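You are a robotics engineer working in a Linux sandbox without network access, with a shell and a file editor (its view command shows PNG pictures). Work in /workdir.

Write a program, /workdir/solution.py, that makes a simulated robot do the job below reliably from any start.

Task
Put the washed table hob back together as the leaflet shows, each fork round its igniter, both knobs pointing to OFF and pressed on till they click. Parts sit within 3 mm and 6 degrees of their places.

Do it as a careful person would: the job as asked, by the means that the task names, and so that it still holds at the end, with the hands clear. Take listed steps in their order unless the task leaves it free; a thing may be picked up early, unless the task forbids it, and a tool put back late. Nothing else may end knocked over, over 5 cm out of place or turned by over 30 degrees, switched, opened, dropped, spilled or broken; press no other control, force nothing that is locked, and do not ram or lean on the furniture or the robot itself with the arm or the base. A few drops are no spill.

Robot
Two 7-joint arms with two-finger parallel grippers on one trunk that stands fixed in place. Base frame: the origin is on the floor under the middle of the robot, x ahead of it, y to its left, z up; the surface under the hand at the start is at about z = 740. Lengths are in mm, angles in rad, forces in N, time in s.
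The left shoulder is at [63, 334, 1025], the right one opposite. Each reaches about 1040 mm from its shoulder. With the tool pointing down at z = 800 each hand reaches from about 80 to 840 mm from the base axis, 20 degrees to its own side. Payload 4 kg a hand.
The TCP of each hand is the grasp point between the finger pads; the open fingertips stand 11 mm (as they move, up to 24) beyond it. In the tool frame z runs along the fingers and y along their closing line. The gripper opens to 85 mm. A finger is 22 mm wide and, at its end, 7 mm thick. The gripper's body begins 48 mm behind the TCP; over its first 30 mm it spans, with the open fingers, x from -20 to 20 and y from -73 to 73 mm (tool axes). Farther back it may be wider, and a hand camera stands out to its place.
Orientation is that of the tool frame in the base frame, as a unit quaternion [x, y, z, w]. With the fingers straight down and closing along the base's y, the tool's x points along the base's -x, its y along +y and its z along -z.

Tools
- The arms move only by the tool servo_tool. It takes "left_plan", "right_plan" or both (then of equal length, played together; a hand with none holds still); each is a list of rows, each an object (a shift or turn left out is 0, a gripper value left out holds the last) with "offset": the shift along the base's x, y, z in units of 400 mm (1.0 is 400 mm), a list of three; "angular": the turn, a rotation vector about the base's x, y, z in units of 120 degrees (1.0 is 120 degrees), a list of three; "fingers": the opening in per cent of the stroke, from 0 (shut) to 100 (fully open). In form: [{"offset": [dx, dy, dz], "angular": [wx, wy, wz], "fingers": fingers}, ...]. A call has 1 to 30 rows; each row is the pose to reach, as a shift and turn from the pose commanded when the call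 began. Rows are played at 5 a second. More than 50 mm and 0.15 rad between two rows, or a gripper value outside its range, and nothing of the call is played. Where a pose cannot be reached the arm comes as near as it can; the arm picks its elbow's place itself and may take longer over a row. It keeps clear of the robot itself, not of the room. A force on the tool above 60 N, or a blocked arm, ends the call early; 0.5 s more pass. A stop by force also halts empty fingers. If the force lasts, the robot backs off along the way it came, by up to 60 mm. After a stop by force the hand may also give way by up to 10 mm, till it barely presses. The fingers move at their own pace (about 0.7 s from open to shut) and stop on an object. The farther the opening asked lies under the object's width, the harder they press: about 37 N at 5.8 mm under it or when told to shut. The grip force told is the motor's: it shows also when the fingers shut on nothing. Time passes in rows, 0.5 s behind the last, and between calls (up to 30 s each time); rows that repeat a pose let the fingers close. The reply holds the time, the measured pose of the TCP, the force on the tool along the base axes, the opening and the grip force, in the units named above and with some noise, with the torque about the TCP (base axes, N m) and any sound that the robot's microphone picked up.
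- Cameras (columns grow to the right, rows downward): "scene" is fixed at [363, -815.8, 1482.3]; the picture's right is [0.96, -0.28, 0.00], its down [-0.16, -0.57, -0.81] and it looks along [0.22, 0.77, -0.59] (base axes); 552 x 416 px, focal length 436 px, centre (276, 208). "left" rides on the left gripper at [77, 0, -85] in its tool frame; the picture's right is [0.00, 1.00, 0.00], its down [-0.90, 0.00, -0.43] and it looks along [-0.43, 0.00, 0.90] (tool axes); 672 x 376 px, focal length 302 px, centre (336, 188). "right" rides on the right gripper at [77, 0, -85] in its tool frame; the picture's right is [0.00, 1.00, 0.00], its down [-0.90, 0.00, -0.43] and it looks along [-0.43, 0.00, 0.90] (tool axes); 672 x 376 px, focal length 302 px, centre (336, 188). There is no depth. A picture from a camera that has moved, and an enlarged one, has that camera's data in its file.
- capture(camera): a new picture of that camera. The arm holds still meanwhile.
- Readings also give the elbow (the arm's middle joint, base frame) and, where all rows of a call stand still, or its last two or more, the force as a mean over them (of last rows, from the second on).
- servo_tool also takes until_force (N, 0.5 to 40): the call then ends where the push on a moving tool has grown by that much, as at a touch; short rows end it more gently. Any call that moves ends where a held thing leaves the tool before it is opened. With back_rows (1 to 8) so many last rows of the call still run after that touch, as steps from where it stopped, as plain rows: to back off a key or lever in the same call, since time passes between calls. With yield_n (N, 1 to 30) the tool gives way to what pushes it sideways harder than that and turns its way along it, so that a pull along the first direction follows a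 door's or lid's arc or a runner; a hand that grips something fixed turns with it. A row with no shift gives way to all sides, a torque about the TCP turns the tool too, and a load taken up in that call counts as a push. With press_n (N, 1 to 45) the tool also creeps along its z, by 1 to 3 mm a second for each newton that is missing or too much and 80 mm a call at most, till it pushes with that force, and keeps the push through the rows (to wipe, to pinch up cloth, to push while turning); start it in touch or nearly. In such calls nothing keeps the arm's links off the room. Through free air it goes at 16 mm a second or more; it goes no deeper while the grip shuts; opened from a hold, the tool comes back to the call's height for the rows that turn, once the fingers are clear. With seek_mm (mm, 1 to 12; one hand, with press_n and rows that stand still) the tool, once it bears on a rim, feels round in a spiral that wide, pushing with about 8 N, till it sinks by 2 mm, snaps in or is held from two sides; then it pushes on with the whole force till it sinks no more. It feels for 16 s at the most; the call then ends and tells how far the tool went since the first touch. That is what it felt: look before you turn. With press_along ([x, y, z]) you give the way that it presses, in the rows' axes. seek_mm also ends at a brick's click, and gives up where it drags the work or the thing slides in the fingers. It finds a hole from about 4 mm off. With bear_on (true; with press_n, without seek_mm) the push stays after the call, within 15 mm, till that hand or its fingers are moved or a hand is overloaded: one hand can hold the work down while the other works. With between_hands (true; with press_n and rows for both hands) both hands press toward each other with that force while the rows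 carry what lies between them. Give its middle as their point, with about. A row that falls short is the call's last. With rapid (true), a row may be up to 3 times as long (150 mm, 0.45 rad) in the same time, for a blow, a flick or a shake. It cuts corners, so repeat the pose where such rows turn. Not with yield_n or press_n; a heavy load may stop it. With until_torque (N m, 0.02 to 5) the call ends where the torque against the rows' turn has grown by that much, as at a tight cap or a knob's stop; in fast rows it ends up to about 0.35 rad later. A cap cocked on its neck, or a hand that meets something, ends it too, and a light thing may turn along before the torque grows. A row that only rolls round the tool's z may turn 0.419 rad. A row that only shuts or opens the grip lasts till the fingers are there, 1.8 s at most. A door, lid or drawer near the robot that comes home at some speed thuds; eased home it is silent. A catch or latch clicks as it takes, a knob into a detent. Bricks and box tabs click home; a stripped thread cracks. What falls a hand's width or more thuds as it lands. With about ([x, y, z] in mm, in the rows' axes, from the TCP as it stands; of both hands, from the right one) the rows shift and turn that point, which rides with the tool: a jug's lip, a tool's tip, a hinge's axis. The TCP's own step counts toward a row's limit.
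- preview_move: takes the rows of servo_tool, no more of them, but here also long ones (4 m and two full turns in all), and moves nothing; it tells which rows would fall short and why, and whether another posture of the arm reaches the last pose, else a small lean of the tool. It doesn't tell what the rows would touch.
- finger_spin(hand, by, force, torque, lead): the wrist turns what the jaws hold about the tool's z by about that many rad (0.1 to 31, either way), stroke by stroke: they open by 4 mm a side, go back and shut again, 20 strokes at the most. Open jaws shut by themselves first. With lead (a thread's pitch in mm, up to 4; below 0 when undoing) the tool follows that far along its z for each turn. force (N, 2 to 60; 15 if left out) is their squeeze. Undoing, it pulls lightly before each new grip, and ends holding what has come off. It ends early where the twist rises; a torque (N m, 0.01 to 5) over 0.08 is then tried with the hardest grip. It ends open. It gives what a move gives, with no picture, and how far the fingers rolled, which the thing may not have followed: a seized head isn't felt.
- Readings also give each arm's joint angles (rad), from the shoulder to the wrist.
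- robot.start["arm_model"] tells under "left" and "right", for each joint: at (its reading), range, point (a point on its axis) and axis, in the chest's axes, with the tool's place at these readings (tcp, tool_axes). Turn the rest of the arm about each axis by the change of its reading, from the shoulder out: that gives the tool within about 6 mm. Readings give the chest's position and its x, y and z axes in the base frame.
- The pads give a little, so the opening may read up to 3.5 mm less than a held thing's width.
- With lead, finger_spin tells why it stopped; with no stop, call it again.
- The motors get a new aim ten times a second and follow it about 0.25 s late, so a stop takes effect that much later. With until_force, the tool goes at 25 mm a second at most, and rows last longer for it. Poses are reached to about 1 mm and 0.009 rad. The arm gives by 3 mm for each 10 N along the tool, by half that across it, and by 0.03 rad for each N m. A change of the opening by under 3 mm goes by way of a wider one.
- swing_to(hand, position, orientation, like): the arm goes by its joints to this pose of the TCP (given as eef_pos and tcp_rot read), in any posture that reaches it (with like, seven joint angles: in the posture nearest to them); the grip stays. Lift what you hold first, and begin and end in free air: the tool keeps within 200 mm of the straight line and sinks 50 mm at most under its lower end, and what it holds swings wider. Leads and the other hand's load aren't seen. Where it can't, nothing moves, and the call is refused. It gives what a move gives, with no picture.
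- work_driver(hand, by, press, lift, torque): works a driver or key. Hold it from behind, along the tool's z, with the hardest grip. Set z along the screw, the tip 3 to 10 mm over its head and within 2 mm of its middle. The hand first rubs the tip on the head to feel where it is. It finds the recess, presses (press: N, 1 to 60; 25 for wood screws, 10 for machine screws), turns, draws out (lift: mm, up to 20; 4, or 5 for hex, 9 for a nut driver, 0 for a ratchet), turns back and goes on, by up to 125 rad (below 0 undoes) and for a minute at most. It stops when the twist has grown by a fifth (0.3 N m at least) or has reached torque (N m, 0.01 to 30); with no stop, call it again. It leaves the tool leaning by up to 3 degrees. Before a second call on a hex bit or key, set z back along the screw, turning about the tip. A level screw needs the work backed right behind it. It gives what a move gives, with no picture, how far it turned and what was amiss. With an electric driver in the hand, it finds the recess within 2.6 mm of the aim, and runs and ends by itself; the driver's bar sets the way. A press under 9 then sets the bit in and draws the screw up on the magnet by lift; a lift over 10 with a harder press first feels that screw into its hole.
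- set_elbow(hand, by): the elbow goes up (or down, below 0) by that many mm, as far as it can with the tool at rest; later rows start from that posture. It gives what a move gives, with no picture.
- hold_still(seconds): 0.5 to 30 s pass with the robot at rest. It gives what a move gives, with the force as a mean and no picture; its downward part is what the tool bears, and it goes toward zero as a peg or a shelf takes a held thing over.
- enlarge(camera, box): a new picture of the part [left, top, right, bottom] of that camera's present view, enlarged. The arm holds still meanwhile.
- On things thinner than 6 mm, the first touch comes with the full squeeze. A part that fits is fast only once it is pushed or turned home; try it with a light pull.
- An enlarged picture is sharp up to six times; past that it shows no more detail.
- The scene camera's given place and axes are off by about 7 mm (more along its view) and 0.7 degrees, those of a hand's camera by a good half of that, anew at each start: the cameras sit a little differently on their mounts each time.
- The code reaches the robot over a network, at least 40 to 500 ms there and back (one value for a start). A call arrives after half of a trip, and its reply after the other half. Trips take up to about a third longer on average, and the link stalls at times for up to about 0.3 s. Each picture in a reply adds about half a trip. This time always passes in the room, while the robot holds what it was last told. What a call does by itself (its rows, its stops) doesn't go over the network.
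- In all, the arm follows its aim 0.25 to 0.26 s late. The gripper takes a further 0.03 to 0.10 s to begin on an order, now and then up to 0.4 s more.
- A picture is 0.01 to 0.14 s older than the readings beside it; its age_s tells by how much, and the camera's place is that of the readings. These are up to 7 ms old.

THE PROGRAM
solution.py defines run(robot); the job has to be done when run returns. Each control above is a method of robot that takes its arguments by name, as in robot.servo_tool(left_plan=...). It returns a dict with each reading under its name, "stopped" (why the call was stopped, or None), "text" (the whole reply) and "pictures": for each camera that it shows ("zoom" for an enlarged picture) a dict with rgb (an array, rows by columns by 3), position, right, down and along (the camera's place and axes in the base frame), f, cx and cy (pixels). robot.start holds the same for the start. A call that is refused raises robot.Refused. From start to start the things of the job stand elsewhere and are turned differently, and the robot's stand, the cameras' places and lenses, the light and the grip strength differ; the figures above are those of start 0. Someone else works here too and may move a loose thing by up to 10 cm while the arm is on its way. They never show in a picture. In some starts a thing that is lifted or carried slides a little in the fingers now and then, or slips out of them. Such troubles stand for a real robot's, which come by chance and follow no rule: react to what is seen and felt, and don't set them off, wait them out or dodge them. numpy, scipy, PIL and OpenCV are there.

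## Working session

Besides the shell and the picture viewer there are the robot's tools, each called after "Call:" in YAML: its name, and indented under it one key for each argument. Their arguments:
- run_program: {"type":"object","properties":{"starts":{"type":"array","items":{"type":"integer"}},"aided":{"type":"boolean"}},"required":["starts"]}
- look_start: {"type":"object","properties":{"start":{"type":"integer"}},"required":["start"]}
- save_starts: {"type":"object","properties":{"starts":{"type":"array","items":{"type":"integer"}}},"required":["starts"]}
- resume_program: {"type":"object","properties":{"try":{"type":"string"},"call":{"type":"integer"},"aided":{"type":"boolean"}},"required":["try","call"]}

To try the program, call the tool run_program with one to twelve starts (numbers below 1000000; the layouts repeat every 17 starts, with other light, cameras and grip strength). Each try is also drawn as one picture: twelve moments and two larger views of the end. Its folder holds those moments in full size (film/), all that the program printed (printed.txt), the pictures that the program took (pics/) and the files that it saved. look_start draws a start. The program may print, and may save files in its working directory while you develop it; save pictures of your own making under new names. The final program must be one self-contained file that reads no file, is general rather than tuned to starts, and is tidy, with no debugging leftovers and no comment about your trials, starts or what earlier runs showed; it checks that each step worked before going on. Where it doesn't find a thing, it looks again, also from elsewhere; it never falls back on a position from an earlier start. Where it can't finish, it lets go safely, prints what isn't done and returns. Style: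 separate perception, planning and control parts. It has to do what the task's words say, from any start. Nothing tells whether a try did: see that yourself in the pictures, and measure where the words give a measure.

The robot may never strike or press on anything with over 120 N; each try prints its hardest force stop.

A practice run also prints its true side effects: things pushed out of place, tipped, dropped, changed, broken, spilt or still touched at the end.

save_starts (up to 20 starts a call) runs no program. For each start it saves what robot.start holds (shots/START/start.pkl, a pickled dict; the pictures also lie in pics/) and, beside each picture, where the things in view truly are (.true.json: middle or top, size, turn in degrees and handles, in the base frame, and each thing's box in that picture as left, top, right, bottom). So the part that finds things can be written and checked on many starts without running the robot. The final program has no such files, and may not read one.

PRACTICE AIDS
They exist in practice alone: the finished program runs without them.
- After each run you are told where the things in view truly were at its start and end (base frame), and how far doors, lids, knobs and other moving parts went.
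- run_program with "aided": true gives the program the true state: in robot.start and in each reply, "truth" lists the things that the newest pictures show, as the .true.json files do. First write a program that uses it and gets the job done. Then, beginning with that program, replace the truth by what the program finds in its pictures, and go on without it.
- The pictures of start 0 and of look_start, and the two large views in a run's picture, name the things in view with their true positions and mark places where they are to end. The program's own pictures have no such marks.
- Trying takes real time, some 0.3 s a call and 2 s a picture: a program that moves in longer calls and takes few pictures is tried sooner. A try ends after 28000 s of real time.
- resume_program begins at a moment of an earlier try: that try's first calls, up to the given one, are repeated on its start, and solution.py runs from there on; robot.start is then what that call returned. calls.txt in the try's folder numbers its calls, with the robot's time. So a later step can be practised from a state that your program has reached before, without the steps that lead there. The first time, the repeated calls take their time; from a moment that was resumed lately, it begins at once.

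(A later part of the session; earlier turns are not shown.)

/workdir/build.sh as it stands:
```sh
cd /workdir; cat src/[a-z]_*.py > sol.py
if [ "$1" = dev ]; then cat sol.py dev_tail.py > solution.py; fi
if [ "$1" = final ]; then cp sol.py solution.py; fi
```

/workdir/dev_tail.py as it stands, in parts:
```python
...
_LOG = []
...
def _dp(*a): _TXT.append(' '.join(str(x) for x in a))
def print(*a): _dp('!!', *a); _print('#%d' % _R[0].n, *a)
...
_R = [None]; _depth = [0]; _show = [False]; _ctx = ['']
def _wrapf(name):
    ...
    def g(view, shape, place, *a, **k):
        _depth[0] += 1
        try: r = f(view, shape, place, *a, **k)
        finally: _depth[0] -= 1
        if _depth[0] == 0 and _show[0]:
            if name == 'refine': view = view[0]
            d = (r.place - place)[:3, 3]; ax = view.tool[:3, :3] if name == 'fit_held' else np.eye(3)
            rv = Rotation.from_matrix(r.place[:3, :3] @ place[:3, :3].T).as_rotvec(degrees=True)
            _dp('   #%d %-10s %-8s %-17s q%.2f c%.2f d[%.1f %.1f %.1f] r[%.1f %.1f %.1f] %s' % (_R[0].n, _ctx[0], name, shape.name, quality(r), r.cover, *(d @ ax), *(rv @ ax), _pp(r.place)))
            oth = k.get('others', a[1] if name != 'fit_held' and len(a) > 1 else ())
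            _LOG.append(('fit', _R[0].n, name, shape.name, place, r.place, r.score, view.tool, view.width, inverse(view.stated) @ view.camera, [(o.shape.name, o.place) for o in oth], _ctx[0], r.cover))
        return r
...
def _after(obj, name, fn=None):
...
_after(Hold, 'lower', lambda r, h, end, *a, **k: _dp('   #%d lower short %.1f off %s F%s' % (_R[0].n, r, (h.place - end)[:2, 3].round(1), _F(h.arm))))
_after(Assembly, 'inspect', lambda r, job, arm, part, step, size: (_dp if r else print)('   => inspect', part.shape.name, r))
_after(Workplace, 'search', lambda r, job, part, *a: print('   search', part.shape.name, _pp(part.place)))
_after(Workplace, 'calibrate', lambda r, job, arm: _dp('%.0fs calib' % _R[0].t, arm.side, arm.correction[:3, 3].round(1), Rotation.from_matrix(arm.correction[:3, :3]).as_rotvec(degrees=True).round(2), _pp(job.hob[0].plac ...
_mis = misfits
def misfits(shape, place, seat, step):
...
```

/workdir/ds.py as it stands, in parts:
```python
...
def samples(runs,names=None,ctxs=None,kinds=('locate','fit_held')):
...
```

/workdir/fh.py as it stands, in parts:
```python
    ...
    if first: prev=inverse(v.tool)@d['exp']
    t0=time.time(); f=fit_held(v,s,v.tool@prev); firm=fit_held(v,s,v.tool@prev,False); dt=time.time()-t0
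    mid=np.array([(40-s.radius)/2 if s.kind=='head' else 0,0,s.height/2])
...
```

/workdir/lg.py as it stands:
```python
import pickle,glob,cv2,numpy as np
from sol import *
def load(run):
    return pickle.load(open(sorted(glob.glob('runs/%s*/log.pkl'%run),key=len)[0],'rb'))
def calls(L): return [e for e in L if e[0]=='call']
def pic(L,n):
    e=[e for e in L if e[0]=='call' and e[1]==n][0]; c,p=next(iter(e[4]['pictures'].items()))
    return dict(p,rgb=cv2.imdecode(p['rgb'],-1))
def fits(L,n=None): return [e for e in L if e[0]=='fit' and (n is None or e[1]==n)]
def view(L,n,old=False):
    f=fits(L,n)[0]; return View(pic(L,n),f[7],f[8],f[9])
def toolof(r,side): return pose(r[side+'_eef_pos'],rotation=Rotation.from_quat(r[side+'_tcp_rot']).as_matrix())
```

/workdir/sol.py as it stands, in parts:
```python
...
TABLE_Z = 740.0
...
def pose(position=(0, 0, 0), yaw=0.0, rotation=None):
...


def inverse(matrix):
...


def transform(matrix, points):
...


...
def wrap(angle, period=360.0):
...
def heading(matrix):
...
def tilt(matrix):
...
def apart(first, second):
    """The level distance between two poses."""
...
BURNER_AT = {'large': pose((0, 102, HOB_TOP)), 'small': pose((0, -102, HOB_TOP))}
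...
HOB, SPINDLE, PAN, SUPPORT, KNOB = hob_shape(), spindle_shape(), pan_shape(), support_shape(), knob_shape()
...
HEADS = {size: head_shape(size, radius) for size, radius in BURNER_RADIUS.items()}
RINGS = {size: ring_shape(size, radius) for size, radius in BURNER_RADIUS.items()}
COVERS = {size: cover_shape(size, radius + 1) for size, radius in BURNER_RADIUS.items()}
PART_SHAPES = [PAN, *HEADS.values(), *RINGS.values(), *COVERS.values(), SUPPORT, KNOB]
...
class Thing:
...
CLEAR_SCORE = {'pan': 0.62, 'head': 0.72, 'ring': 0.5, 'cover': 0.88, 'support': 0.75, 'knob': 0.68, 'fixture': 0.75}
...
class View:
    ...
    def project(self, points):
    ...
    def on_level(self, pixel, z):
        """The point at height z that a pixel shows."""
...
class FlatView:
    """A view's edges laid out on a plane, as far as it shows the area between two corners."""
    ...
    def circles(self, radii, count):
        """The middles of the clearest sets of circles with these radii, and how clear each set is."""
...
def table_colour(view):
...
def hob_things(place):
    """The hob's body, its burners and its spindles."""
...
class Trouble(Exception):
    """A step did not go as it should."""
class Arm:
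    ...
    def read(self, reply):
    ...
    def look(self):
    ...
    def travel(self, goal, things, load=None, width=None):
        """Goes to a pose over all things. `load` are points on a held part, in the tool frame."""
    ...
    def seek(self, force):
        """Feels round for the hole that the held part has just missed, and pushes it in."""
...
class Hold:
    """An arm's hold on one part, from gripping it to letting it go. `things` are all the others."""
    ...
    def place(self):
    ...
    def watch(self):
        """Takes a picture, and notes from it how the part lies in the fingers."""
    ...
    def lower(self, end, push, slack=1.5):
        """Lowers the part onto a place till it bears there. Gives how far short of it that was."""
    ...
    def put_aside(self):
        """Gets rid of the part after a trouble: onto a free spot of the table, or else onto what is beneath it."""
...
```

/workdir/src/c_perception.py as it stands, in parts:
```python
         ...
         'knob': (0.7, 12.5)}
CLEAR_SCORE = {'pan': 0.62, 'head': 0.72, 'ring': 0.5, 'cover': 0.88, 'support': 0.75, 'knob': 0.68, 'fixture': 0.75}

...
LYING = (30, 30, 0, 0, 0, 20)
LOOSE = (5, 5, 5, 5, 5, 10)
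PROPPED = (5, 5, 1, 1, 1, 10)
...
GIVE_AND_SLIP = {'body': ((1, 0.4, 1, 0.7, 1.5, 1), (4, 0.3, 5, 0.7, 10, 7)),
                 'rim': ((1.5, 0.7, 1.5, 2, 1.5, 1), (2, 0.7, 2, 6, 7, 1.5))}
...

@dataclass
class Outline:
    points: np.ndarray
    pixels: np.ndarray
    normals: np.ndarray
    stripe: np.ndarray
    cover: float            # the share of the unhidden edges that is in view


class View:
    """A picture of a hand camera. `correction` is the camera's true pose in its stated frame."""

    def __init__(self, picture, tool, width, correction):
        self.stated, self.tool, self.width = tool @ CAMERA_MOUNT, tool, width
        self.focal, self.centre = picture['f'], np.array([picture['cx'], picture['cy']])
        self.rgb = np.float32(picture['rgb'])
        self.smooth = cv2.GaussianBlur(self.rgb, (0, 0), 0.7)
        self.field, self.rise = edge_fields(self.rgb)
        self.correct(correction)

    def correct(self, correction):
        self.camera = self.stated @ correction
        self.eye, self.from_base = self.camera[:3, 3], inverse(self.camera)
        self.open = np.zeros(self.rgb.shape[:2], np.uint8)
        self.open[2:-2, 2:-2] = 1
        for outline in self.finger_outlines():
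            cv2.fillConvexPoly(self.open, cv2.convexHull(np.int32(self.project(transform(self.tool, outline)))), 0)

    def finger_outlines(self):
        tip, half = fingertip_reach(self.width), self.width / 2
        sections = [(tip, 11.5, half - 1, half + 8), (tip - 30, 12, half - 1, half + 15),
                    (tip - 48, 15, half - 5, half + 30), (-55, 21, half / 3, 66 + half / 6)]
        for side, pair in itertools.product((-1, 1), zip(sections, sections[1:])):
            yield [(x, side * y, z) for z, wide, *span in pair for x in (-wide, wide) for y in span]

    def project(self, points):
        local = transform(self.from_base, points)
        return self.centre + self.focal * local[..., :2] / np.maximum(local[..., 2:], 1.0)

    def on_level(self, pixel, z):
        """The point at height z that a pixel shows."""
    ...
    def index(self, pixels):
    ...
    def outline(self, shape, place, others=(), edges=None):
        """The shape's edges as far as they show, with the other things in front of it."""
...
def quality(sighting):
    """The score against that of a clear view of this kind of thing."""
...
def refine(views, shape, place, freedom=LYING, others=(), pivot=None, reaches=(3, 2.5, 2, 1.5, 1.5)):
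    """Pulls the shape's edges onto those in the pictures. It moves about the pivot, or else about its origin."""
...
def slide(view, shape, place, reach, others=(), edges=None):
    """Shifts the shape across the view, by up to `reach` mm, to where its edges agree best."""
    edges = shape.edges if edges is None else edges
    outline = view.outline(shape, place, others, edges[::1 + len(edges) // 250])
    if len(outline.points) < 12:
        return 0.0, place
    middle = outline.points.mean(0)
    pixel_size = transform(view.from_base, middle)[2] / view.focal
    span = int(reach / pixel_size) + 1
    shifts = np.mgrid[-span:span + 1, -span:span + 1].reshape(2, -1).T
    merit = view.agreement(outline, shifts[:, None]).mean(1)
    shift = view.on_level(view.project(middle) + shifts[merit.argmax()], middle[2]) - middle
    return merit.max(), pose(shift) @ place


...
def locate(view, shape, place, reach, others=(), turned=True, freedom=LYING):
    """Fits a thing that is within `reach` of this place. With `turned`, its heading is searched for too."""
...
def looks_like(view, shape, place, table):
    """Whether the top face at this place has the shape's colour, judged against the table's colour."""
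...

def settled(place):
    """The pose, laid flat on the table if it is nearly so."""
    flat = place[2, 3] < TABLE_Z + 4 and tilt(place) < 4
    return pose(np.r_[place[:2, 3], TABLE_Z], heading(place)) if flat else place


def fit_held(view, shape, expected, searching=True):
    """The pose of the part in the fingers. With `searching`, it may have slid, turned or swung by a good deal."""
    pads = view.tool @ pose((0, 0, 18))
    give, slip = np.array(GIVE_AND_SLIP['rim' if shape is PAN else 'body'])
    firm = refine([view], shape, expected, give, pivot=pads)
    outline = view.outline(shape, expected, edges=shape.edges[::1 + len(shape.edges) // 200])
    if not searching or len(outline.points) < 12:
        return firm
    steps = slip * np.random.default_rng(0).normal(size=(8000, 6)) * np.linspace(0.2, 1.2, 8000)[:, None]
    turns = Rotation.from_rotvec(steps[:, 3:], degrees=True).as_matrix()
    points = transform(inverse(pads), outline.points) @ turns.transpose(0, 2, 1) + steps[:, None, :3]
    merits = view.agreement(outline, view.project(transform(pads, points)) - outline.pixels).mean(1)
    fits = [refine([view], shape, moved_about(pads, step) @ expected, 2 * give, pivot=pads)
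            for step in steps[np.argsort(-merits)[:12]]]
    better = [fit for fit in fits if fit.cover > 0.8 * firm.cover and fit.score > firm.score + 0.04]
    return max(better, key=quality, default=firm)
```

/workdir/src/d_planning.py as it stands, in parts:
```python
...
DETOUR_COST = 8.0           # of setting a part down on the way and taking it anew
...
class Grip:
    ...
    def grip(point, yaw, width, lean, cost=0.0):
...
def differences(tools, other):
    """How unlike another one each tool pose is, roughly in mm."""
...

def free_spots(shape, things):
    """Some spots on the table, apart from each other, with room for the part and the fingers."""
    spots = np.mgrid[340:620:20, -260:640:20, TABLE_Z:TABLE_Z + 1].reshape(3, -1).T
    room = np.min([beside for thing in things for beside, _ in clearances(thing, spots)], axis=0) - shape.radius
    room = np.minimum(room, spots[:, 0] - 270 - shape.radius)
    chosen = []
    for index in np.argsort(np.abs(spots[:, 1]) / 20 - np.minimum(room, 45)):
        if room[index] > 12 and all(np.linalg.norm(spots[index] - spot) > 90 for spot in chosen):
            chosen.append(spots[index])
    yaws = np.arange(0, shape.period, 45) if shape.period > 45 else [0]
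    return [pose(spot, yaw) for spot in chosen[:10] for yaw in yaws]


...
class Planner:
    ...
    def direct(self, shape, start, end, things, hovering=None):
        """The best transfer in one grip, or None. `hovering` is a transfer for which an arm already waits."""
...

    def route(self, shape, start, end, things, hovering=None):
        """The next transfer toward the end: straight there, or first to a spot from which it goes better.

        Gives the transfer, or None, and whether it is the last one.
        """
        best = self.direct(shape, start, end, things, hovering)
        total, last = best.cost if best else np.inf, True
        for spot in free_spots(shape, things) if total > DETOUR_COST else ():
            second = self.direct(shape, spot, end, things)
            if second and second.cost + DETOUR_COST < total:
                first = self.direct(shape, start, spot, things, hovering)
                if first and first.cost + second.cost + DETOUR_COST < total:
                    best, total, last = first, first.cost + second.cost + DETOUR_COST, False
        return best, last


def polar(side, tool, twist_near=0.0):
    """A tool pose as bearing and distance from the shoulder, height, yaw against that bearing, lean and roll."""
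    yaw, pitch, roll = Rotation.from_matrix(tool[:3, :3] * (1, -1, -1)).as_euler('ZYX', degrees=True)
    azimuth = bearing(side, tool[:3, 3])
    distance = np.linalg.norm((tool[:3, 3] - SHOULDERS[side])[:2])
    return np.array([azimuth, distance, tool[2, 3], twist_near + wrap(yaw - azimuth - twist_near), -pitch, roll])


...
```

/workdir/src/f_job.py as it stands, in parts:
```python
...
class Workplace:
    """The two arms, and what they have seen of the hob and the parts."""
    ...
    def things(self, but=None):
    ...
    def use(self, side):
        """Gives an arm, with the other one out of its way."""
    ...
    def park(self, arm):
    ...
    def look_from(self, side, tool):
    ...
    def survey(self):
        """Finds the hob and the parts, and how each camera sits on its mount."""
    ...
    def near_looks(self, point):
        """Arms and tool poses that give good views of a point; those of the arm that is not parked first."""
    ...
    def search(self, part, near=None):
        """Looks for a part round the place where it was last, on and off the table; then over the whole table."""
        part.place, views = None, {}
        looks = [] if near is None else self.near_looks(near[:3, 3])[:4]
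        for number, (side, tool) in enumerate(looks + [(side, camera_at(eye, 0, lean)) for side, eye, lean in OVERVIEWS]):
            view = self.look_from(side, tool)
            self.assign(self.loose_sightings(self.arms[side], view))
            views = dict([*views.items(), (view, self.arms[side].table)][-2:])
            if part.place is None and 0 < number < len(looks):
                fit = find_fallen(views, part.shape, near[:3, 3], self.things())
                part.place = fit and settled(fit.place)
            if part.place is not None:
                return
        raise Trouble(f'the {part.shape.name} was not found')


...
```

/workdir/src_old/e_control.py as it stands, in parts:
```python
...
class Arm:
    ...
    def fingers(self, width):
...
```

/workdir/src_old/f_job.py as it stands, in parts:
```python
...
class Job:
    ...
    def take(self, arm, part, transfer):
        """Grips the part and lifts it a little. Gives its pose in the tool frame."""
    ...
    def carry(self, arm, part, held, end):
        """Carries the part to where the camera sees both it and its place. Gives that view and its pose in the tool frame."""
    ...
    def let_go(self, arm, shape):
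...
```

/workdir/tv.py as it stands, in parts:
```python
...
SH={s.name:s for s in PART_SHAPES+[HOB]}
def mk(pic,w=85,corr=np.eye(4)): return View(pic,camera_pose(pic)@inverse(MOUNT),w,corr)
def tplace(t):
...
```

```bash
cd /workdir && python3 fh.py all 020 2>&1 | cut -c1-170 | tail -60; python3 tp.py; ls runs/016_start1/ data
```

```text
020_start1 42 drip pan first slipped err [-0.3 -0.  -0.2 -0.5  0. ] q 1.18/0.12 exp err [ 1.1  2.1 13.7] true tilt 11
020_start1 75 drip pan first slipped err [ 0.1  0.5 -0.2  0.4  0. ] q 1.09/0.32 exp err [3.2 1.2 3. ] true tilt 2
020_start1 78 drip pan  slipped err [ 0.3 -0.3 -0.3  0.2  0. ] q 1.27/0.58 exp err [ 0.3 -0.2 -3.8] true tilt 2
020_start1 82 drip pan  slipped err [-0.2 -0.2 -0.4 -0.2  0. ] q 1.24/0.54 exp err [-0.2 -0.2 -2.5] true tilt 4
020_start1 134 small burner head first slipped err [-0.8 -0.6  1.1  0.2 -0.4] q 0.79/0.69 exp err [-0.5 -1.3  1.4] true tilt 1
020_start1 183 large flame cover  slipped err [ 0.7 -0.3 -0.8  1.   0. ] q 0.91/0.85 exp err [-0.2 -0.3  0.6] true tilt 0
020_start1 263 pan support first slipped err [0.1 0.2 1.1 0.  0.5] q 0.95/0.78 exp err [-1.6  0.3  1.5] true tilt 0
020_start1 287 hob knob  slipped err [-0.   0.1 -0.2  0.4  0.1] q 1.07/0.99 exp err [0.  0.1 2.1] true tilt 0
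020_start1 301 hob knob first slipped err [ 0.5 -0.1 -2.7 -1.3 -0.2] q 0.98/0.85 exp err [ 0.4 -0.2  5.6] true tilt 3
020_start1 305 hob knob  firm err [-0.2 -0.  -2.3  2.  -0.2] q 1.22/1.22 exp err [-0.3  0.  -2.2] true tilt 0
020_start1 309 hob knob  firm err [ 0.1  0.1 -2.1 -0.2 -0.3] q 1.21/1.21 exp err [ 0.2  0.1 -2.2] true tilt 1
020_start1 314 hob knob  firm err [ 0.1  0.  -2.9  1.5 -0.3] q 1.14/1.14 exp err [ 0.1  0.  -3. ] true tilt 0
020_start1 318 hob knob  firm err [ 0.1 -0.3 -2.6 -0.6 -0.3] q 1.15/1.15 exp err [ 0.1 -0.3 -2.7] true tilt 1
020_start12 40 drip pan first slipped err [ 0.4 -0.5 -0.6  0.   0. ] q 0.99/0.43 exp err [-0.8 -1.1  1.8] true tilt 2
020_start12 47 drip pan  slipped err [-0.1 -0.1 -0.7  0.4  0. ] q 1.09/0.50 exp err [-0.3 -0.  -3.3] true tilt 2
020_start12 62 drip pan first slipped err [ 0.5  0.5 -0.5  0.1  0. ] q 1.06/0.41 exp err [ 0.4 -0.5  6.6] true tilt 6
020_start12 65 drip pan  slipped err [-0.1  0.1 -1.1  0.3  0. ] q 1.17/0.40 exp err [ -0.2   0.7 -10.1] true tilt 3
020_start12 86 drip pan  slipped err [ 0.7 -0.4 -1.   0.2  0. ] q 1.09/0.46 exp err [ 0.4 -0.5 -4.3] true tilt 2
020_start12 90 drip pan  slipped err [ 0.1  0.2 -1.3 -0.4  0. ] q 1.06/0.50 exp err [-0.2  0.1 -4.2] true tilt 4
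020_start12 106 drip pan first slipped err [-0.1 -0.  -0.9 -0.2  0. ] q 1.01/0.34 exp err [-1.1 -0.7  2.8] true tilt 3
020_start12 109 drip pan  slipped err [ 0.4 -0.4 -1.6 -0.2  0. ] q 1.12/0.52 exp err [-0.6 -0.2 -8.4] true tilt 4
020_start12 126 drip pan first slipped err [ 0.3 -0.5 -0.8 -0.2  0. ] q 1.03/0.33 exp err [ 1.  -1.5  2.6] true tilt 3
020_start12 141 drip pan first slipped err [ 0.6 -0.6 -0.2 -0.3  0. ] q 1.07/0.28 exp err [-2.  -1.5  4. ] true tilt 4
020_start12 144 drip pan  slipped err [ 0.5 -0.2 -0.6 -0.3  0. ] q 1.16/0.57 exp err [ 0.7 -0.2 -8.6] true tilt 3
020_start12 164 drip pan  slipped err [ 0.1  0.1 -0.6 -0.1  0. ] q 1.23/0.55 exp err [ 0.1 -0.  -4.3] true tilt 3
020_start12 168 drip pan  slipped err [ 0.2 -0.2  0.1  0.3  0. ] q 1.14/0.56 exp err [ 0.1 -0.3 -2.8] true tilt 4
020_start12 185 drip pan first slipped err [-0.3  0.5 -0.3  0.4  0. ] q 1.05/0.92 exp err [ 1.4 -0.5  0.2] true tilt 1
020_start12 271 large flame cover  slipped err [ 0.6  0.7 -1.6  1.7  0. ] q 0.91/0.83 exp err [-0.6  0.7  0.3] true tilt 0
020_start12 291 small flame cover  slipped err [ 0.1  0.6 -1.8  7.   0. ] q 0.86/0.77 exp err [-0.4  0.7 -0.1] true tilt 0
020_start12 305 pan support first slipped err [ 0.3  0.1  0.3  0.5 -0.2] q 0.93/0.41 exp err [-5.3 -0.1 11.2] true tilt 10
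020_start12 322 pan support first slipped err [ 0.  -0.4  0.1 -0.7 -0.3] q 1.00/0.40 exp err [-6.  -0.7 13.3] true tilt 12
020_start12 359 pan support first slipped err [-0.2  0.1  0.5 -0.3 -0.5] q 0.95/0.36 exp err [-6.5 -0.  13.2] true tilt 11
020_start3 58 drip pan first slipped err [ 0.2  0.1 -0.3 -0.3  0. ] q 1.05/0.67 exp err [-2.9 -0.4 -1.2] true tilt 1
020_start3 157 small flame cover  slipped err [ 1.7  0.4 -1.7  2.5  0. ] q 0.89/0.82 exp err [0.5 0.3 0.4] true tilt 0
020_start6 54 drip pan first slipped err [-0.1  0.6 -0.3  0.   0. ] q 1.00/0.35 exp err [ 2.8 -0.2  1.1] true tilt 1
020_start6 57 drip pan  slipped err [-0.   0.4 -0.4  0.   0. ] q 1.28/0.60 exp err [-0.4  0.5 -3.6] true tilt 3
020_start6 65 drip pan  slipped err [-0.3 -0.   0.1  0.5  0. ] q 1.20/0.56 exp err [-0.5  0.1 -2. ] true tilt 3
020_start6 70 drip pan  slipped err [ 0.7  0.4  0.3 -0.   0. ] q 1.27/0.38 exp err [-10.6   1.1  -1.1] true tilt 10
020_start6 110 large burner head  slipped err [-0.4  0.5  0.2  1.1  0. ] q 0.79/0.36 exp err [-0.3  0.6  0.1] true tilt 7
020_start6 221 small flame cover first slipped err [ 0.3  0.1 -1.3  1.3  0. ] q 0.86/0.43 exp err [-1.8 -0.   0.1] true tilt 0
020_start6 251 pan support first slipped err [-0.1 -0.1  0.8  0.3  0.3] q 1.00/0.92 exp err [-1.4 -0.2  0.4] true tilt 0
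020_start6 290 hob knob  slipped err [ 1.4 -0.1 -1.1  0.8 -1.1] q 1.21/1.15 exp err [ 0.6 -0.   0.5] true tilt 0
drip pan           n 41 med [ 0.2 -0.  -0.4  0.   0. ] mad [0.4 0.5 0.5 0.4 0. ] q [0.9, 0.96, 1.07] c 0.72
large burner head  n 15 med [-0.2 -0.   0.1  0.6 -0.3] mad [0.4 0.3 0.5 0.2 0.7] q [0.76, 0.77, 0.8] c 0.91
small burner head  n  8 med [-0.3 -0.2  0.6  0.2 -0.4] mad [0.5 0.4 0.4 0.7 0.2] q [0.77, 0.78, 0.81] c 0.90
large flame ring   n  8 med [0.2 0.1 0.1 0.5 0. ] mad [0.2 0.4 0.7 0.3 0. ] q [0.93, 0.93, 1.04] c 0.89
small flame ring   n  8 med [-0.1 -0.  -0.   0.5  0. ] mad [0.6 0.1 0.4 0.  0. ] q [0.88, 0.91, 1.01] c 0.88
large flame cover  n  8 med [ 0.2  0.3 -0.4  0.7  0. ] mad [0.7 0.6 0.9 0.2 0. ] q [0.78, 0.8, 0.86] c 0.82
small flame cover  n  8 med [ 0.2  0.2 -0.8  0.7  0. ] mad [0.2 0.3 1.4 1.5 0. ] q [0.78, 0.83, 0.86] c 0.74
pan support        n 17 med [-0.1 -0.1  0.5  0.1 -0.1] mad [0.3 0.4 0.3 0.2 0.4] q [0.76, 0.77, 0.93] c 0.53
hob knob           n 15 med [-0.   0.1 -0.1  0.3 -0.2] mad [0.2 0.2 1.4 0.2 0.2] q [0.96, 1.01, 1.14] c 0.49
 0 n=12  |l -10> -20 0.1 |r   8> -27 0.2 |l 0.6 |l 1.4 |l 1.4 |l 1.6 |l 1.2 |l 2.5 |l 1.7 |r 1.2 |r 4.3 |l 4.1  0.8s
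 1 n=12  |l  32>  18 0.1 |l  20>  17 0.1 |r 1.9 |l 0.6 |l 1.7 |l 1.1 |r 1.2 |l 1.2 |r 1.2 |l 0.0 |r 5.2 |l 5.5  0.9s
 2 n=12  |l  -3> -17 0.1 |r  -4> -26 0.1 |l 1.6 |l 1.2 |l 1.0 |l 1.4 |l 1.2 |l 1.7 |l 1.2 |r 0.2 |l 2.6 |r 0.8  0.9s
 3 n=12  |l  -9> -15 0.1 |r   6> -23 0.1 |l 2.2 |l 2.7 |l 1.2 |l 1.3 |l 1.1 |l 1.7 |l 1.2 |r 3.3 |l 4.5 |l 0.6  0.9s
 4 n=12  |l  -3>  -9 0.1 |r  14> -18 0.2 |l 1.2 |r 2.5 |l 0.9 |r 1.4 |l 1.2 |l 2.3 |l 1.1 |r 0.2 |l 0.6 |r 0.8  1.1s
 5 n=12  |l -10>  -9 0.1 |r  18> -20 0.2 |l 0.6 |l 0.9 |l 0.9 |r 1.3 |l 1.1 |l 1.2 |l 1.1 |r 0.1 |l 0.6 |r 0.8  1.3s
 6 n=12  |l -13> -13 0.1 |r   8> -11 0.2 |l 0.7 |r 2.3 |l 0.9 |r 1.0 |l 1.1 |r 1.2 |l 1.1 |r 1.2 |l 4.1 |r 0.8  1.0s
 7 n=12  |l -16> -21 0.1 |l -34> -19 0.1 |l 0.5 |l 0.6 |l 0.9 |l 1.0 |l 1.1 |l 1.5 |l 1.3 |r 1.0 |l 0.7 |l 0.7  0.9s
 8 n=12  |l  -5> -15 0.1 |r  14> -36 0.2 |l 1.4 |l 1.4 |l 0.9 |l 1.3 |l 1.2 |l 1.6 |l 1.2 |l 2.1 |l 0.6 |l 0.8  0.8s
 9 n=12  |l -17> -14 0.1 |r  -7> -37 0.1 |l 0.7 |l 1.3 |l 0.9 |l 1.7 |l 1.2 |l 1.8 |l 1.5 |r 1.1 |l 1.3 |l 0.7  0.9s
10 n=12  |l  -1> -21 0.1 |r  13> -16 0.2 |l 1.5 |r 1.5 |l 0.9 |l 1.0 |l 1.2 |l 1.2 |l 1.1 |r 0.1 |l 4.2 |l 0.8  1.0s
11 n=12  |l   8> -16 0.2 |r  -7> -10 0.1 |l 0.5 |r 0.9 |l 0.9 |r 1.3 |l 1.1 |l 1.5 |l 1.2 |r 0.1 |l 0.9 |r 0.6  0.9s
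12 n=12  |l   2>  -3 0.1 |r  10> -27 0.2 |l 0.5 |r 2.6 |l 1.1 |r 2.2 |l 1.2 |r 2.1 |l 1.1 |r 0.4 |l 0.6 |r 0.6  0.9s
13 n=12  |l  -8> -17 0.3 |r  -1> -25 0.2 |l 0.6 |r 3.6 |l 0.9 |r 1.8 |l 1.2 |r 2.2 |l 1.5 |r 0.6 |l 0.9 |r 0.6  0.9s
14 n=12  |r  11> -17 0.2 |l   5> -19 0.2 |l 1.6 |r 5.7 |l 0.9 |l 1.0 |r 1.1 |l 1.2 |r 1.1 |l 0.1 |l 1.9 |l 4.1  1.0s
15 n=12  |l -15>  -8 0.1 |r   4> -17 0.2 |l 0.9 |l 1.2 |l 1.5 |l 1.6 |l 1.1 |l 1.9 |l 1.3 |r 0.5 |l 0.6 |r 0.8  0.9s
16 n=12  |l  -7> -25 0.1 |r   1> -46 0.2 |l 0.5 |l 1.2 |l 0.9 |l 1.2 |l 1.2 |l 1.2 |l 2.1 |r 4.8 |*l 6.9 |l 1.8  3.7s
data:
c6.npy
cal.pkl
geo6.pkl
rows.pkl

runs/016_start1/:
calls.txt
film
film.png
pics
printed.txt
solution.py
survey.pkl
```

```bash
cd /workdir && python3 - <<'EOF'
import re
def sub(path, old, new):
    s=open(path).read(); assert s.count(old)==1,(path,old,s.count(old)); open(path,'w').write(s.replace(old,new))
P='src/c_perception.py'
sub(P,'''def settled(place):
    """The pose, laid flat on the table if it is nearly so."""
    flat = place[2, 3] < TABLE_Z + 4 and tilt(place) < 4
    return pose(np.r_[place[:2, 3], TABLE_Z], heading(place)) if flat else place


def fit_held(view, shape, expected, searching=True):
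    """The pose of the part in the fingers. With `searching`, it may have slid, turned or swung by a good deal."""
''','''def lies_flat(place):
    return place[2, 3] < TABLE_Z + 4 and tilt(place) < 4


def settled(place):
    """The pose, laid flat on the table if it is nearly so."""
    return pose(np.r_[place[:2, 3], TABLE_Z], heading(place)) if lies_flat(place) else place


def fit_held(view, shape, expected):
    """The pose of the part in the fingers, where it may have slid, turned or swung by a good deal."""
''')
sub(P,"if not searching or len(outline.points) < 12:","if len(outline.points) < 12:")
sub(P,"fit.score > firm.score + 0.04]","quality(fit) > quality(firm) + 0.1]")

P='src/d_planning.py'
s=open(P).read(); a=s.index("    def route("); b=s.index("def polar(")
s=s[:a]+'''    def route(self, shape, start, end, things, hovering=None):
        """The next transfer: straight to the end, or to a spot from which it goes better; with no end, to any spot.

        Gives the transfer, or None, and whether it leads to the end.
        """
        best = None if end is None else self.direct(shape, start, end, things, hovering)
        total, last = cost_of(best), True
        for spot in free_spots(shape, things) if total > DETOUR_COST else ():
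            rest = DETOUR_COST + (apart(start, spot) / 150 if end is None else cost_of(self.direct(shape, spot, end, things)))
            first = self.direct(shape, start, spot, things, hovering) if rest < total else None
            if cost_of(first) + rest < total:
                best, total, last = first, first.cost + rest, False
        return best, last


'''+s[b:]
s=s.replace('''def free_spots(shape''','''def cost_of(transfer):
    return transfer.cost if transfer else np.inf


def free_spots(shape''',1)
open(P,'w').write(s)

P='src/f_job.py'
sub(P,'''        raise Trouble(f'the {part.shape.name} was not found')''','''        part.place = near
        raise Trouble(f'the {part.shape.name} was not found')''')
s=open(P).read(); a=s.index("@dataclass\nclass Step")
s=s[:a]+'''@dataclass
class Step:
    """A step of the leaflet, done once for each burner."""
    kind: str
    bases: tuple            # the kinds of things that it is centred on; it rests on or against the last
    height: float           # of its underside above the table when seated
    turn: float             # its heading against the hob's; None where that is free
    play: float             # how far from the middle of its bases it may sit
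    rock: float             # how far its rim may rise above its middle
    push: float             # the force at which setting it down ends

    def shape(self, size):
        sized = {'head': HEADS, 'ring': RINGS, 'cover': COVERS}
        return sized[self.kind][size] if self.kind in sized else next(s for s in PART_SHAPES if s.kind == self.kind)


LEAFLET = [Step('pan', ('burner',), 50, None, 2.4, 1.6, 4),
           Step('head', ('burner',), 57, 180, 1.8, 2.2, 4),
           Step('ring', ('burner', 'head'), 76, None, 1.8, 2.2, 4),
           Step('cover', ('burner', 'ring'), 81, None, 2.0, 2.2, 4),
           Step('support', ('burner', 'pan'), 50, 45, 2.0, 2.2, 5),
           Step('knob', ('spindle',), 52, 0, 1.8, 2.2, 16)]
MOST_GOES = 50


def misfits(shape, place, seat, step):
    """How far a part is off its seat sideways, in heading, in height and at its rim, as shares of what may be."""
    turn = 0 if step.turn is None else wrap(heading(place) - heading(seat), shape.period)
    rim = np.radians(tilt(place)) * shape.radius
    return np.abs([apart(place, seat) / step.play, turn / 4, (place - seat)[2, 3] / 3, rim / step.rock])


class Assembly:
    def __init__(self, robot):
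        self.site = Workplace(robot, [step.shape(size) for step in LEAFLET for size in BURNER_AT])
        self.planner = Planner()
        self.seated = {}        # (kind, size) -> the thing that is in its place on the hob
        self.shaken = False     # whether something went wrong since the seated parts were last looked over

    def seat_pose(self, step, size):
        middle = np.mean([self.seated[kind, size].place[:2, 3] for kind in step.bases], axis=0)
        return pose(np.r_[middle, TABLE_Z + step.height], heading(self.site.hob[0].place) + (step.turn or 0))

    def in_place(self, place, step, size):
        return misfits(step.shape(size), place, self.seat_pose(step, size), step).max() < 1

    def confirm(self, arm, part):
        """Tells whether a picture shows the part about where it is thought to be, and notes its exact place."""
        view, others = arm.look(), [thing for thing in self.site.things(part) if thing.fixed]
        reach, freedom = (12, LYING) if lies_flat(part.place) else (5, PROPPED)
        fit = locate(view, part.shape, part.place, reach, others, freedom=freedom)
        unmoved = quality(fit) > 0.9 and apart(fit.place, part.place) < 3
        if quality(fit) > 0.72 and fit.cover > 0.4 and (unmoved or looks_like(view, part.shape, fit.place, arm.table)):
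            part.place = fit.place
            return True
        return False

    def approach(self, part, seat):
        """Brings a hand over the part and confirms its place from there.

        Gives the transfer, and whether it ends at the seat.
        """
        hovering = None
        for _ in range(5):
            transfer, last = self.planner.route(part.shape, part.place, seat, self.site.things(part), hovering)
            if transfer is None:
                raise Trouble('no grip takes it to its place')
            arm = self.site.use(transfer.side)
            if hovering and hovering.side == transfer.side and differences(transfer.grasp, hovering.grasp) < 30:
                return transfer, last
            over = pose((0, 0, part.shape.height + 38)) @ transfer.grasp
            try:
                arm.travel(over, self.site.things(), width=transfer.opening)
            except Trouble:
                self.planner.failed.append(transfer)
                raise
            hovering = transfer if self.confirm(arm, part) else None
            if not hovering:
                self.site.search(part, part.place)
        raise Trouble('its place could not be confirmed')

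    def sight_base(self, view, step, size, part):
        """Measures anew the thing that the part is to rest on."""
        base = self.seated[step.bases[-1], size]
        fit = locate(view, base.shape, base.place, 3, [*self.site.things(base), part], turned=False)
        if quality(fit) > 0.72 and fit.cover > 0.25:
            base.place = pose((fit.place - base.place)[:3, 3] / 2) @ base.place

    def seat(self, hold, end, step, size):
        """Lowers the held part into its place, and corrects it till a picture shows it there or a knob clicks."""
        arm, shape, planned = hold.arm, hold.shape, end @ hold.grip.holding
        view = hold.watch()
        self.sight_base(view, step, size, Thing(shape, hold.place))
        for go in range(4):
            arm.clicked = False
            yaw = heading(planned @ hold.held if step.turn is None else end)
            short = hold.lower(pose(self.seat_pose(step, size)[:3, 3], yaw), step.push)
            if shape is KNOB and not arm.clicked:
                arm.seek(22)
            elif shape not in (KNOB, PAN) and go and short > 2.5:
                arm.seek(8)
            if shape is KNOB and arm.clicked:
                return
            hold.watch()
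            if shape is not KNOB and self.in_place(hold.place, step, size):
                return
        raise Trouble('it does not go into its place')

    def inspect(self, views, part, step, size):
        """Tells whether the part sits in its place. Where the views don't show it there, it is searched for."""
        shape, seat, others = part.shape, self.seat_pose(step, size), self.site.things(part)
        start = pose(np.r_[part.place[:2, 3], seat[2, 3]], heading(part.place))
        level = locate(views[0], shape, start, 6, others, turned=shape is not SUPPORT)
        free = refine(views, shape, level.place, LOOSE, others)
        off = np.r_[misfits(shape, level.place, seat, step)[:2], misfits(shape, free.place, seat, step)[2:]]
        if quality(level) > 0.6 and off.max() < 1:
            part.place = level.place
            return True
        self.shaken = True
        self.site.search(part, part.place)
        return self.in_place(part.place, step, size)

    def bring(self, part, step, size):
        """Moves the part to its seat, or else to a spot on the table. Tells whether it is seated."""
        transfer, last = self.approach(part, step and self.seat_pose(step, size))
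        hold = Hold(self.site.arms[transfer.side], part.shape, transfer.grip, self.site.things(part))
        try:
            hold.take(transfer.start)
            hold.carry(transfer.end)
            if last:
                self.seat(hold, transfer.end, step, size)
            else:
                hold.watch()
                hold.lower(transfer.end, 4, slack=4)
        except Trouble:
            self.planner.failed.append(transfer)
            hold.put_aside()
            raise
        finally:
            part.place = settled(hold.place)
            hold.let_go()
        return last and self.inspect([hold.arm.look()], part, step, size)

    def attempt(self, part, step=None, size=None):
        """One go at a part: toward its seat in a step, or with none out of the way. After a trouble, finds it again."""
        try:
            part.fixed = self.bring(part, step, size)
        except Trouble as trouble:
            print(f'{part.shape.name}: {trouble}')
            self.shaken = True
            self.site.search(part, part.place)
            part.fixed = step is not None and part.shape is not KNOB and self.in_place(part.place, step, size)
        if part.fixed:
            self.seated[step.kind, size] = part

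    def review(self):
        """Looks over the seated parts. One that is out of place counts as loose again, and so do those over it."""
        for base, size in itertools.product(('burner', 'spindle'), BURNER_AT):
            stack = [step for step in LEAFLET if step.bases[0] == base and (step.kind, size) in self.seated]
            looks = self.site.near_looks(self.seated[base, size].place[:3, 3])[:2] if stack else []
            views, sound = [self.site.look_from(*look) for look in looks], True
            for step in stack:
                part = self.seated[step.kind, size]
                if sound and views[0].outline(part.shape, part.place, self.site.things(part)).cover > 0.5:
                    sound = self.inspect(views, part, step, size)
                if not sound:
                    self.seated.pop((step.kind, size)).fixed = False
        self.shaken = not all(part.fixed or lies_flat(part.place) for part in self.site.parts)

    def choose(self):
        """The part, the step and the burner that are due next: within a step, those of the easiest pairing."""
        def effort(part, size):
            seat = self.seat_pose(step, size)
            transfer = self.planner.direct(part.shape, part.place, seat, self.site.things(part))
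            return min(cost_of(transfer), 30) + apart(part.place, seat) / 200

        step = next(step for step in LEAFLET if any((step.kind, size) not in self.seated for size in BURNER_AT))
        sizes = [size for size in BURNER_AT if (step.kind, size) not in self.seated]
        loose = [part for part in self.site.parts if not part.fixed and part.shape.kind == step.kind]
        pairings = [list(zip(parts, sizes)) for parts in itertools.permutations(loose)
                    if all(part.shape is step.shape(size) for part, size in zip(parts, sizes))]
        part, size = min(pairings, key=lambda pairs: sum(effort(*pair) for pair in pairs))[0]
        return part, step, size

    def assemble(self):
        """Follows the leaflet. A part that has come to lie askew is first cleared away, the topmost first."""
        self.site.survey()
        self.seated = dict(zip(itertools.product(('burner', 'spindle'), BURNER_AT), self.site.hob[1:]))
        for _ in range(MOST_GOES):
            loose = [part for part in self.site.parts if not part.fixed]
            strays = [part for part in loose if not lies_flat(part.place)]
            if strays:
                self.attempt(max(strays, key=lambda part: part.place[2, 3] + part.shape.height))
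            elif loose and not self.shaken:
                self.attempt(*self.choose())
            else:
                self.review()
                if all(part.fixed for part in self.site.parts):
                    return
        raise Trouble('too much went wrong')


def run(robot):
    assembly = Assembly(robot)
    try:
        assembly.assemble()
    except Trouble as trouble:
        print(f'Stopped: {trouble}.')
    for arm in assembly.site.arms.values():
        assembly.site.park(arm)
    undone = [part.shape.name for part in assembly.site.parts if not part.fixed]
    print('Not done: ' + ', '.join(undone) if undone else 'The hob is put together.')
'''
open(P,'w').write(s)

sub('dev_tail.py',"""_after(Assembly, 'inspect', lambda r, job, arm, part, step, size: (_dp if r else print)('   => inspect', part.shape.name, r))""",
"""_after(Assembly, 'inspect', lambda r, job, arm, part, step, size: (_dp if r else print)('   => inspect', part.shape.name, r))
_after(Assembly, 'review', lambda r, job: _dp('%.0fs review done' % _R[0].t))""")
sub('dev_tail.py',"if name == 'refine': view = view[0]","if name == 'refine': view = view[0]\n            view.n = getattr(view, 'n', _R[0].n)")
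s=open('dev_tail.py').read()
s=s.replace("_LOG.append(('fit', _R[0].n, name","_LOG.append(('fit', view.n, name")
s=s.replace("_mis = misfits","""_look = Arm.look
def _look2(arm):
    v = _look(arm); v.n = _R[0].n; _LOG.append(('view', v.n, arm.side, v.tool, v.width, arm.correction, arm.table)); return v
Arm.look = _look2
_mis = misfits""")
open('dev_tail.py','w').write(s)
sub('fh.py',"firm=fit_held(v,s,v.tool@prev,False)","firm=refine([v],s,v.tool@prev,np.array(GIVE_AND_SLIP['rim' if s is PAN else 'body'][0]),pivot=v.tool@pose((0,0,18)))")
EOF
sh build.sh dev && python3 -c "import solution" && cat tv.py && python3 - <<'EOF'
import sys; sys.path.insert(0,'/workdir')
from ds import *
import collections
E=collections.defaultdict(list)
for d in samples(['020'],None,['confirm','inspect','sight_base']):
    s=d['shape']
    if d['tilt']>1: continue
    f=locate(d['view'],s,d['exp'],6,d['others'],turned=d['ctx']!='sight_base')
    if apart(f.place,d['true'])<3: E[s.kind,d['ctx']].append((f.score,quality(f),apart(f.place,d['true'])))
for k,r in sorted(E.items()): r=np.array(r); print(k,len(r),'score',np.percentile(r[:,0],[0,10,50,100]).round(2),'q',np.percentile(r[:,1],[0,50]).round(2),'err',np.percentile(r[:,2],[50,100]).round(2))
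EOF
```

```text
from sol import *
import pickle,mont
MOUNT=pose((76.83,0,-85.10),rotation=np.array([[0,1,0],[-0.9027,0,-0.4303],[-0.4303,0,0.9027]]).T)
SH={s.name:s for s in PART_SHAPES+[HOB]}
def mk(pic,w=85,corr=np.eye(4)): return View(pic,camera_pose(pic)@inverse(MOUNT),w,corr)
def tplace(t):
    s=SH[t['name']]; c=np.array(t['centre'],float); c[2]=t['foot_top_z'][0]; y=t['yaw']
    if s.kind=='head': c+=direction(y+90)*(40-s.radius)/2; y-=90
    if s.kind=='knob': y+=90
    if s.kind=='support': y+=45
    if s is HOB: y+=90; c+=17.7*direction(y)
    return s,pose(c,y)
def draw(view,fits,k=2,crop=None,mask=True,others=()):
    im=cv2.resize(np.uint8(view.rgb[...,::-1]),None,fx=k,fy=k,interpolation=cv2.INTER_CUBIC)
    if mask:
        cs,_=cv2.findContours(view.open,cv2.RETR_LIST,cv2.CHAIN_APPROX_SIMPLE)
        cv2.polylines(im,[c*k for c in cs],True,(255,0,255),1)
    allp=[]
    for s,p in fits:
        px=view.outline(s,p,others).pixels; allp+=list(px)
        for q in px: cv2.circle(im,(int((q[0]*k-.5)*16),int((q[1]*k-.5)*16)),12,(0,255,0),-1,cv2.LINE_AA,4)
    if crop and allp:
        a=np.array(allp); lo=np.maximum(a.min(0)-crop,0)*k; hi=(a.max(0)+crop)*k
        im=im[int(lo[1]):int(hi[1]),int(lo[0]):int(hi[0])]
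    return im
('cover', 'confirm') 9 score [0.62 0.64 0.7  0.85] q [0.7  0.79] err [0.6  1.02]
('cover', 'inspect') 8 score [0.66 0.66 0.69 0.73] q [0.75 0.78] err [0.65 1.01]
('head', 'confirm') 11 score [0.52 0.56 0.66 0.85] q [0.72 0.92] err [0.27 0.61]
('head', 'inspect') 8 score [0.59 0.66 0.72 0.89] q [0.82 1.  ] err [0.42 0.79]
('head', 'sight_base') 8 score [0.54 0.59 0.7  0.75] q [0.75 0.97] err [0.54 0.96]
('knob', 'confirm') 6 score [0.69 0.69 0.7  0.75] q [1.02 1.03] err [0.49 0.8 ]
('knob', 'inspect') 6 score [0.74 0.75 0.77 0.8 ] q [1.09 1.14] err [0.25 0.64]
('pan', 'confirm') 15 score [0.65 0.67 0.81 0.87] q [1.05 1.3 ] err [0.62 0.91]
('pan', 'inspect') 8 score [0.64 0.64 0.71 0.84] q [1.03 1.15] err [0.54 0.86]
('pan', 'sight_base') 9 score [0.69 0.69 0.72 0.82] q [1.11 1.17] err [0.42 1.05]
('ring', 'confirm') 9 score [0.5  0.51 0.53 0.56] q [1.   1.05] err [0.31 1.  ]
('ring', 'inspect') 8 score [0.5  0.52 0.54 0.56] q [1.   1.07] err [0.43 0.84]
('ring', 'sight_base') 8 score [0.41 0.46 0.51 0.58] q [0.81 1.02] err [0.38 0.94]
('support', 'confirm') 13 score [0.73 0.74 0.76 0.8 ] q [0.98 1.01] err [0.48 1.01]
('support', 'inspect') 6 score [0.72 0.75 0.8  0.85] q [0.96 1.07] err [0.52 0.67]
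```

```bash
cd /workdir && cat > t13.py <<'EOF'
"""survey detection statistics: true and false scores per kind"""
from lg import *
from tv import *
import collections,sys,sol
from multiprocessing import Pool
def survey_views(run):
    if run.startswith('016'):
        D,T=pickle.load(open(f'runs/{run}/survey.pkl','rb'))
        return [(d[0],mk(d[2],d[3])) for d in D if True], T, (2,8), (0,1,2,3,8,9)
    L=load(run); st=L[0]; out=[(s,mk(dict(st[2][s],rgb=cv2.imdecode(st[2][s]['rgb'],-1)))) for s in ('left','right')]
    T={(t['name'],tuple(t['centre'])):t for t in st[1].get('truth',[])}
    for e in calls(L):
        if e[2]=='capture' and len(out)<6:
            out.append((e[3]['camera'],mk(pic(L,e[1])))); T.update({(t['name'],tuple(t['centre'])):t for t in e[4].get('truth',[])})
    return out,list(T.values()),(0,1),range(6)
def one(run):
    V,T,ti,use=survey_views(run); truth=[tplace(t) for t in T if t['name'] in SH]; hob=[p for s,p in truth if s is HOB][0]
    tab={'left':table_colour(V[ti[0]][1]),'right':table_colour(V[ti[1]][1])}; rows=[]
    for i in use:
        side,view=V[i]; flat=FlatView(view,pose((0,0,TABLE_Z+10))); others=hob_things(hob)
        for shape in PART_SHAPES:
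            radii,height=shape.marks
            for spot in flat.circles(radii,10)[0]:
                place=pose(view.on_level(view.project(spot),TABLE_Z+height)-(0,0,height))
                x,y,_=transform(inverse(hob),place[:3,3])
                if (-150<x<95 and abs(y)<200) or (abs(y)<250 and place[0,3]>hob[0,3]+170): continue
                if looks_like(view,shape,place,tab[side]):
                    f=locate(view,shape,place,5,others)
                    if f.cover>0.55 and looks_like(view,shape,f.place,tab[side]):
                        k=min(range(len(truth)),key=lambda k:apart(truth[k][1],f.place)); s,p=truth[k]
                        rows.append((run,i,shape.name,s is shape and apart(p,f.place)<14,f.score,f.cover,s.name if apart(p,f.place)<25 else '-',k))
    return rows,[(run,k,s.name) for k,(s,p) in enumerate(truth) if s is not HOB]
if __name__=='__main__':
    R=Pool(2).map(one,sys.argv[1:]); pickle.dump(R,open('data/t13.pkl','wb'))
    rows=[r for a,b in R for r in a]
    for s in PART_SHAPES:
        best={}
        for r in rows:
            if r[2]==s.name and r[3]: best[r[0],r[1],r[7]]=max(best.get((r[0],r[1],r[7]),0),r[4])
        t=list(best.values()); f=sorted([(round(r[4],2),r[6]) for r in rows if r[2]==s.name and not r[3]],reverse=True)[:4]
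        cnt=[sum(1 for (a,i,kk),v in best.items() if a==run and kk==k and v/CLEAR_SCORE[s.kind]>.65) for a,b in R for run,k,n in b if n==s.name]
        print(s.name,CLEAR_SCORE[s.kind],len(t),np.percentile(t,[0,10,50,90]).round(2),'views',np.bincount(cnt),'false',[(float(a),b) for a,b in f])
EOF
time python3 t13.py 016_start1 016_start2 016_start5 016_start8 016_start10 016_start16 018_start0 020_start1 020_start3 020_start6 020_start12
```

```text
drip pan 0.62 56 [0.44 0.48 0.63 0.77] views [ 0  2  6 14] false [(0.13, '-'), (0.12, '-')]
large burner head 0.72 24 [0.48 0.55 0.63 0.72] views [0 3 3 5] false [(0.54, 'large burner head'), (0.48, 'small burner head'), (0.43, 'small burner head'), (0.42, 'small burner head')]
small burner head 0.72 42 [0.47 0.54 0.68 0.79] views [0 0 1 1 8 1] false [(0.6, 'large burner head'), (0.53, 'large burner head'), (0.51, 'small flame ring'), (0.51, 'large burner head')]
large flame ring 0.5 37 [0.38 0.44 0.48 0.53] views [0 1 0 5 4 1] false [(0.29, 'small flame ring'), (0.26, 'small flame ring'), (0.25, 'small flame ring'), (0.23, 'small flame ring')]
small flame ring 0.5 40 [0.39 0.41 0.49 0.52] views [0 0 3 1 4 3] false [(0.31, 'large flame ring'), (0.31, 'large flame ring'), (0.3, 'large flame ring'), (0.3, 'large flame ring')]
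large flame cover 0.88 36 [0.55 0.62 0.75 0.85] views [0 0 4 2 5] false [(0.55, 'small flame cover'), (0.46, 'small flame cover'), (0.41, 'small flame cover'), (0.4, 'small flame cover')]
small flame cover 0.88 43 [0.36 0.56 0.77 0.86] views [0 0 2 4 4 1] false [(0.52, 'large flame cover'), (0.52, 'large flame cover'), (0.51, 'large flame cover'), (0.5, 'large flame cover')]
pan support 0.75 40 [0.46 0.59 0.72 0.8 ] views [ 1  7 11  3] false [(0.3, 'drip pan'), (0.25, 'drip pan'), (0.24, 'drip pan'), (0.23, 'drip pan')]
hob knob 0.68 77 [0.35 0.59 0.68 0.75] views [0 2 2 7 6 5] false [(0.4, 'small flame cover'), (0.39, 'large burner head'), (0.39, 'large burner head'), (0.38, 'large burner head')]
real	0m44.496s
user	1m20.253s
sys	0m1.059s
```

```bash
cd /workdir && cat > t14.py <<'EOF'
import pickle,numpy as np,collections
from sol import *
R=pickle.load(open('data/t13.pkl','rb')); SH={s.name:s for s in PART_SHAPES}
CS=dict(CLEAR_SCORE)
import sys
for a in sys.argv[1:]: k,v=a.split('='); CS[k]=float(v)
G=collections.defaultdict(list)
for rows,_ in R:
    for r in rows:
        if r[6]!='-': G[r[0],r[1],r[7],r[6]].append((r[4]/CS[SH[r[2]].kind],r[2],r[3],r[5]))
        elif r[4]/CS[SH[r[2]].kind]>.55: print('ghost',r)
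for k,v in G.items():
    v.sort(reverse=True); t=max([x[0] for x in v if x[2]],default=0); f=max([x for x in v if not x[2]],default=(0,))
    if f[0]>0.62 and f[0]>t-0.12: print(k,'true %.2f'%t,'false %.2f'%f[0],f[1],'cover %.2f'%f[3])
EOF
python3 t14.py pan=0.7 head=0.7 cover=0.76 knob=0.7 ring=0.51
```

```text
('016_start1', 0, 4, 'large flame cover') true 0.00 false 0.69 small flame cover cover 0.62
('016_start1', 3, 2, 'large burner head') true 0.00 false 0.85 small burner head cover 0.63
('016_start2', 8, 2, 'large burner head') true 0.00 false 0.77 large burner head cover 1.00
('016_start8', 0, 2, 'large burner head') true 0.00 false 0.71 small burner head cover 0.66
('020_start1', 0, 4, 'large flame cover') true 0.00 false 0.69 small flame cover cover 0.62
('020_start12', 3, 7, 'small burner head') true 0.00 false 0.69 large burner head cover 0.56
('020_start12', 3, 2, 'large burner head') true 0.00 false 0.75 small burner head cover 0.62
('020_start12', 3, 9, 'small flame cover') true 0.00 false 0.72 large flame cover cover 0.56
```

```bash
cd /workdir && python3 - <<'EOF'
def sub(path, old, new):
    s=open(path).read(); assert s.count(old)==1,(path,old,s.count(old)); open(path,'w').write(s.replace(old,new))
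P='src/c_perception.py'
sub(P,"{'pan': 0.62, 'head': 0.72, 'ring': 0.5, 'cover': 0.88, 'support': 0.75, 'knob': 0.68, 'fixture': 0.75}","{'pan': 0.7, 'head': 0.7, 'ring': 0.5, 'cover': 0.76, 'support': 0.75, 'knob': 0.7, 'fixture': 0.75}")
sub(P,"quality(fit) > quality(firm) + 0.1]","fit.score > firm.score + 0.08]")
EOF
sh build.sh dev
```

```text
(no output)
```

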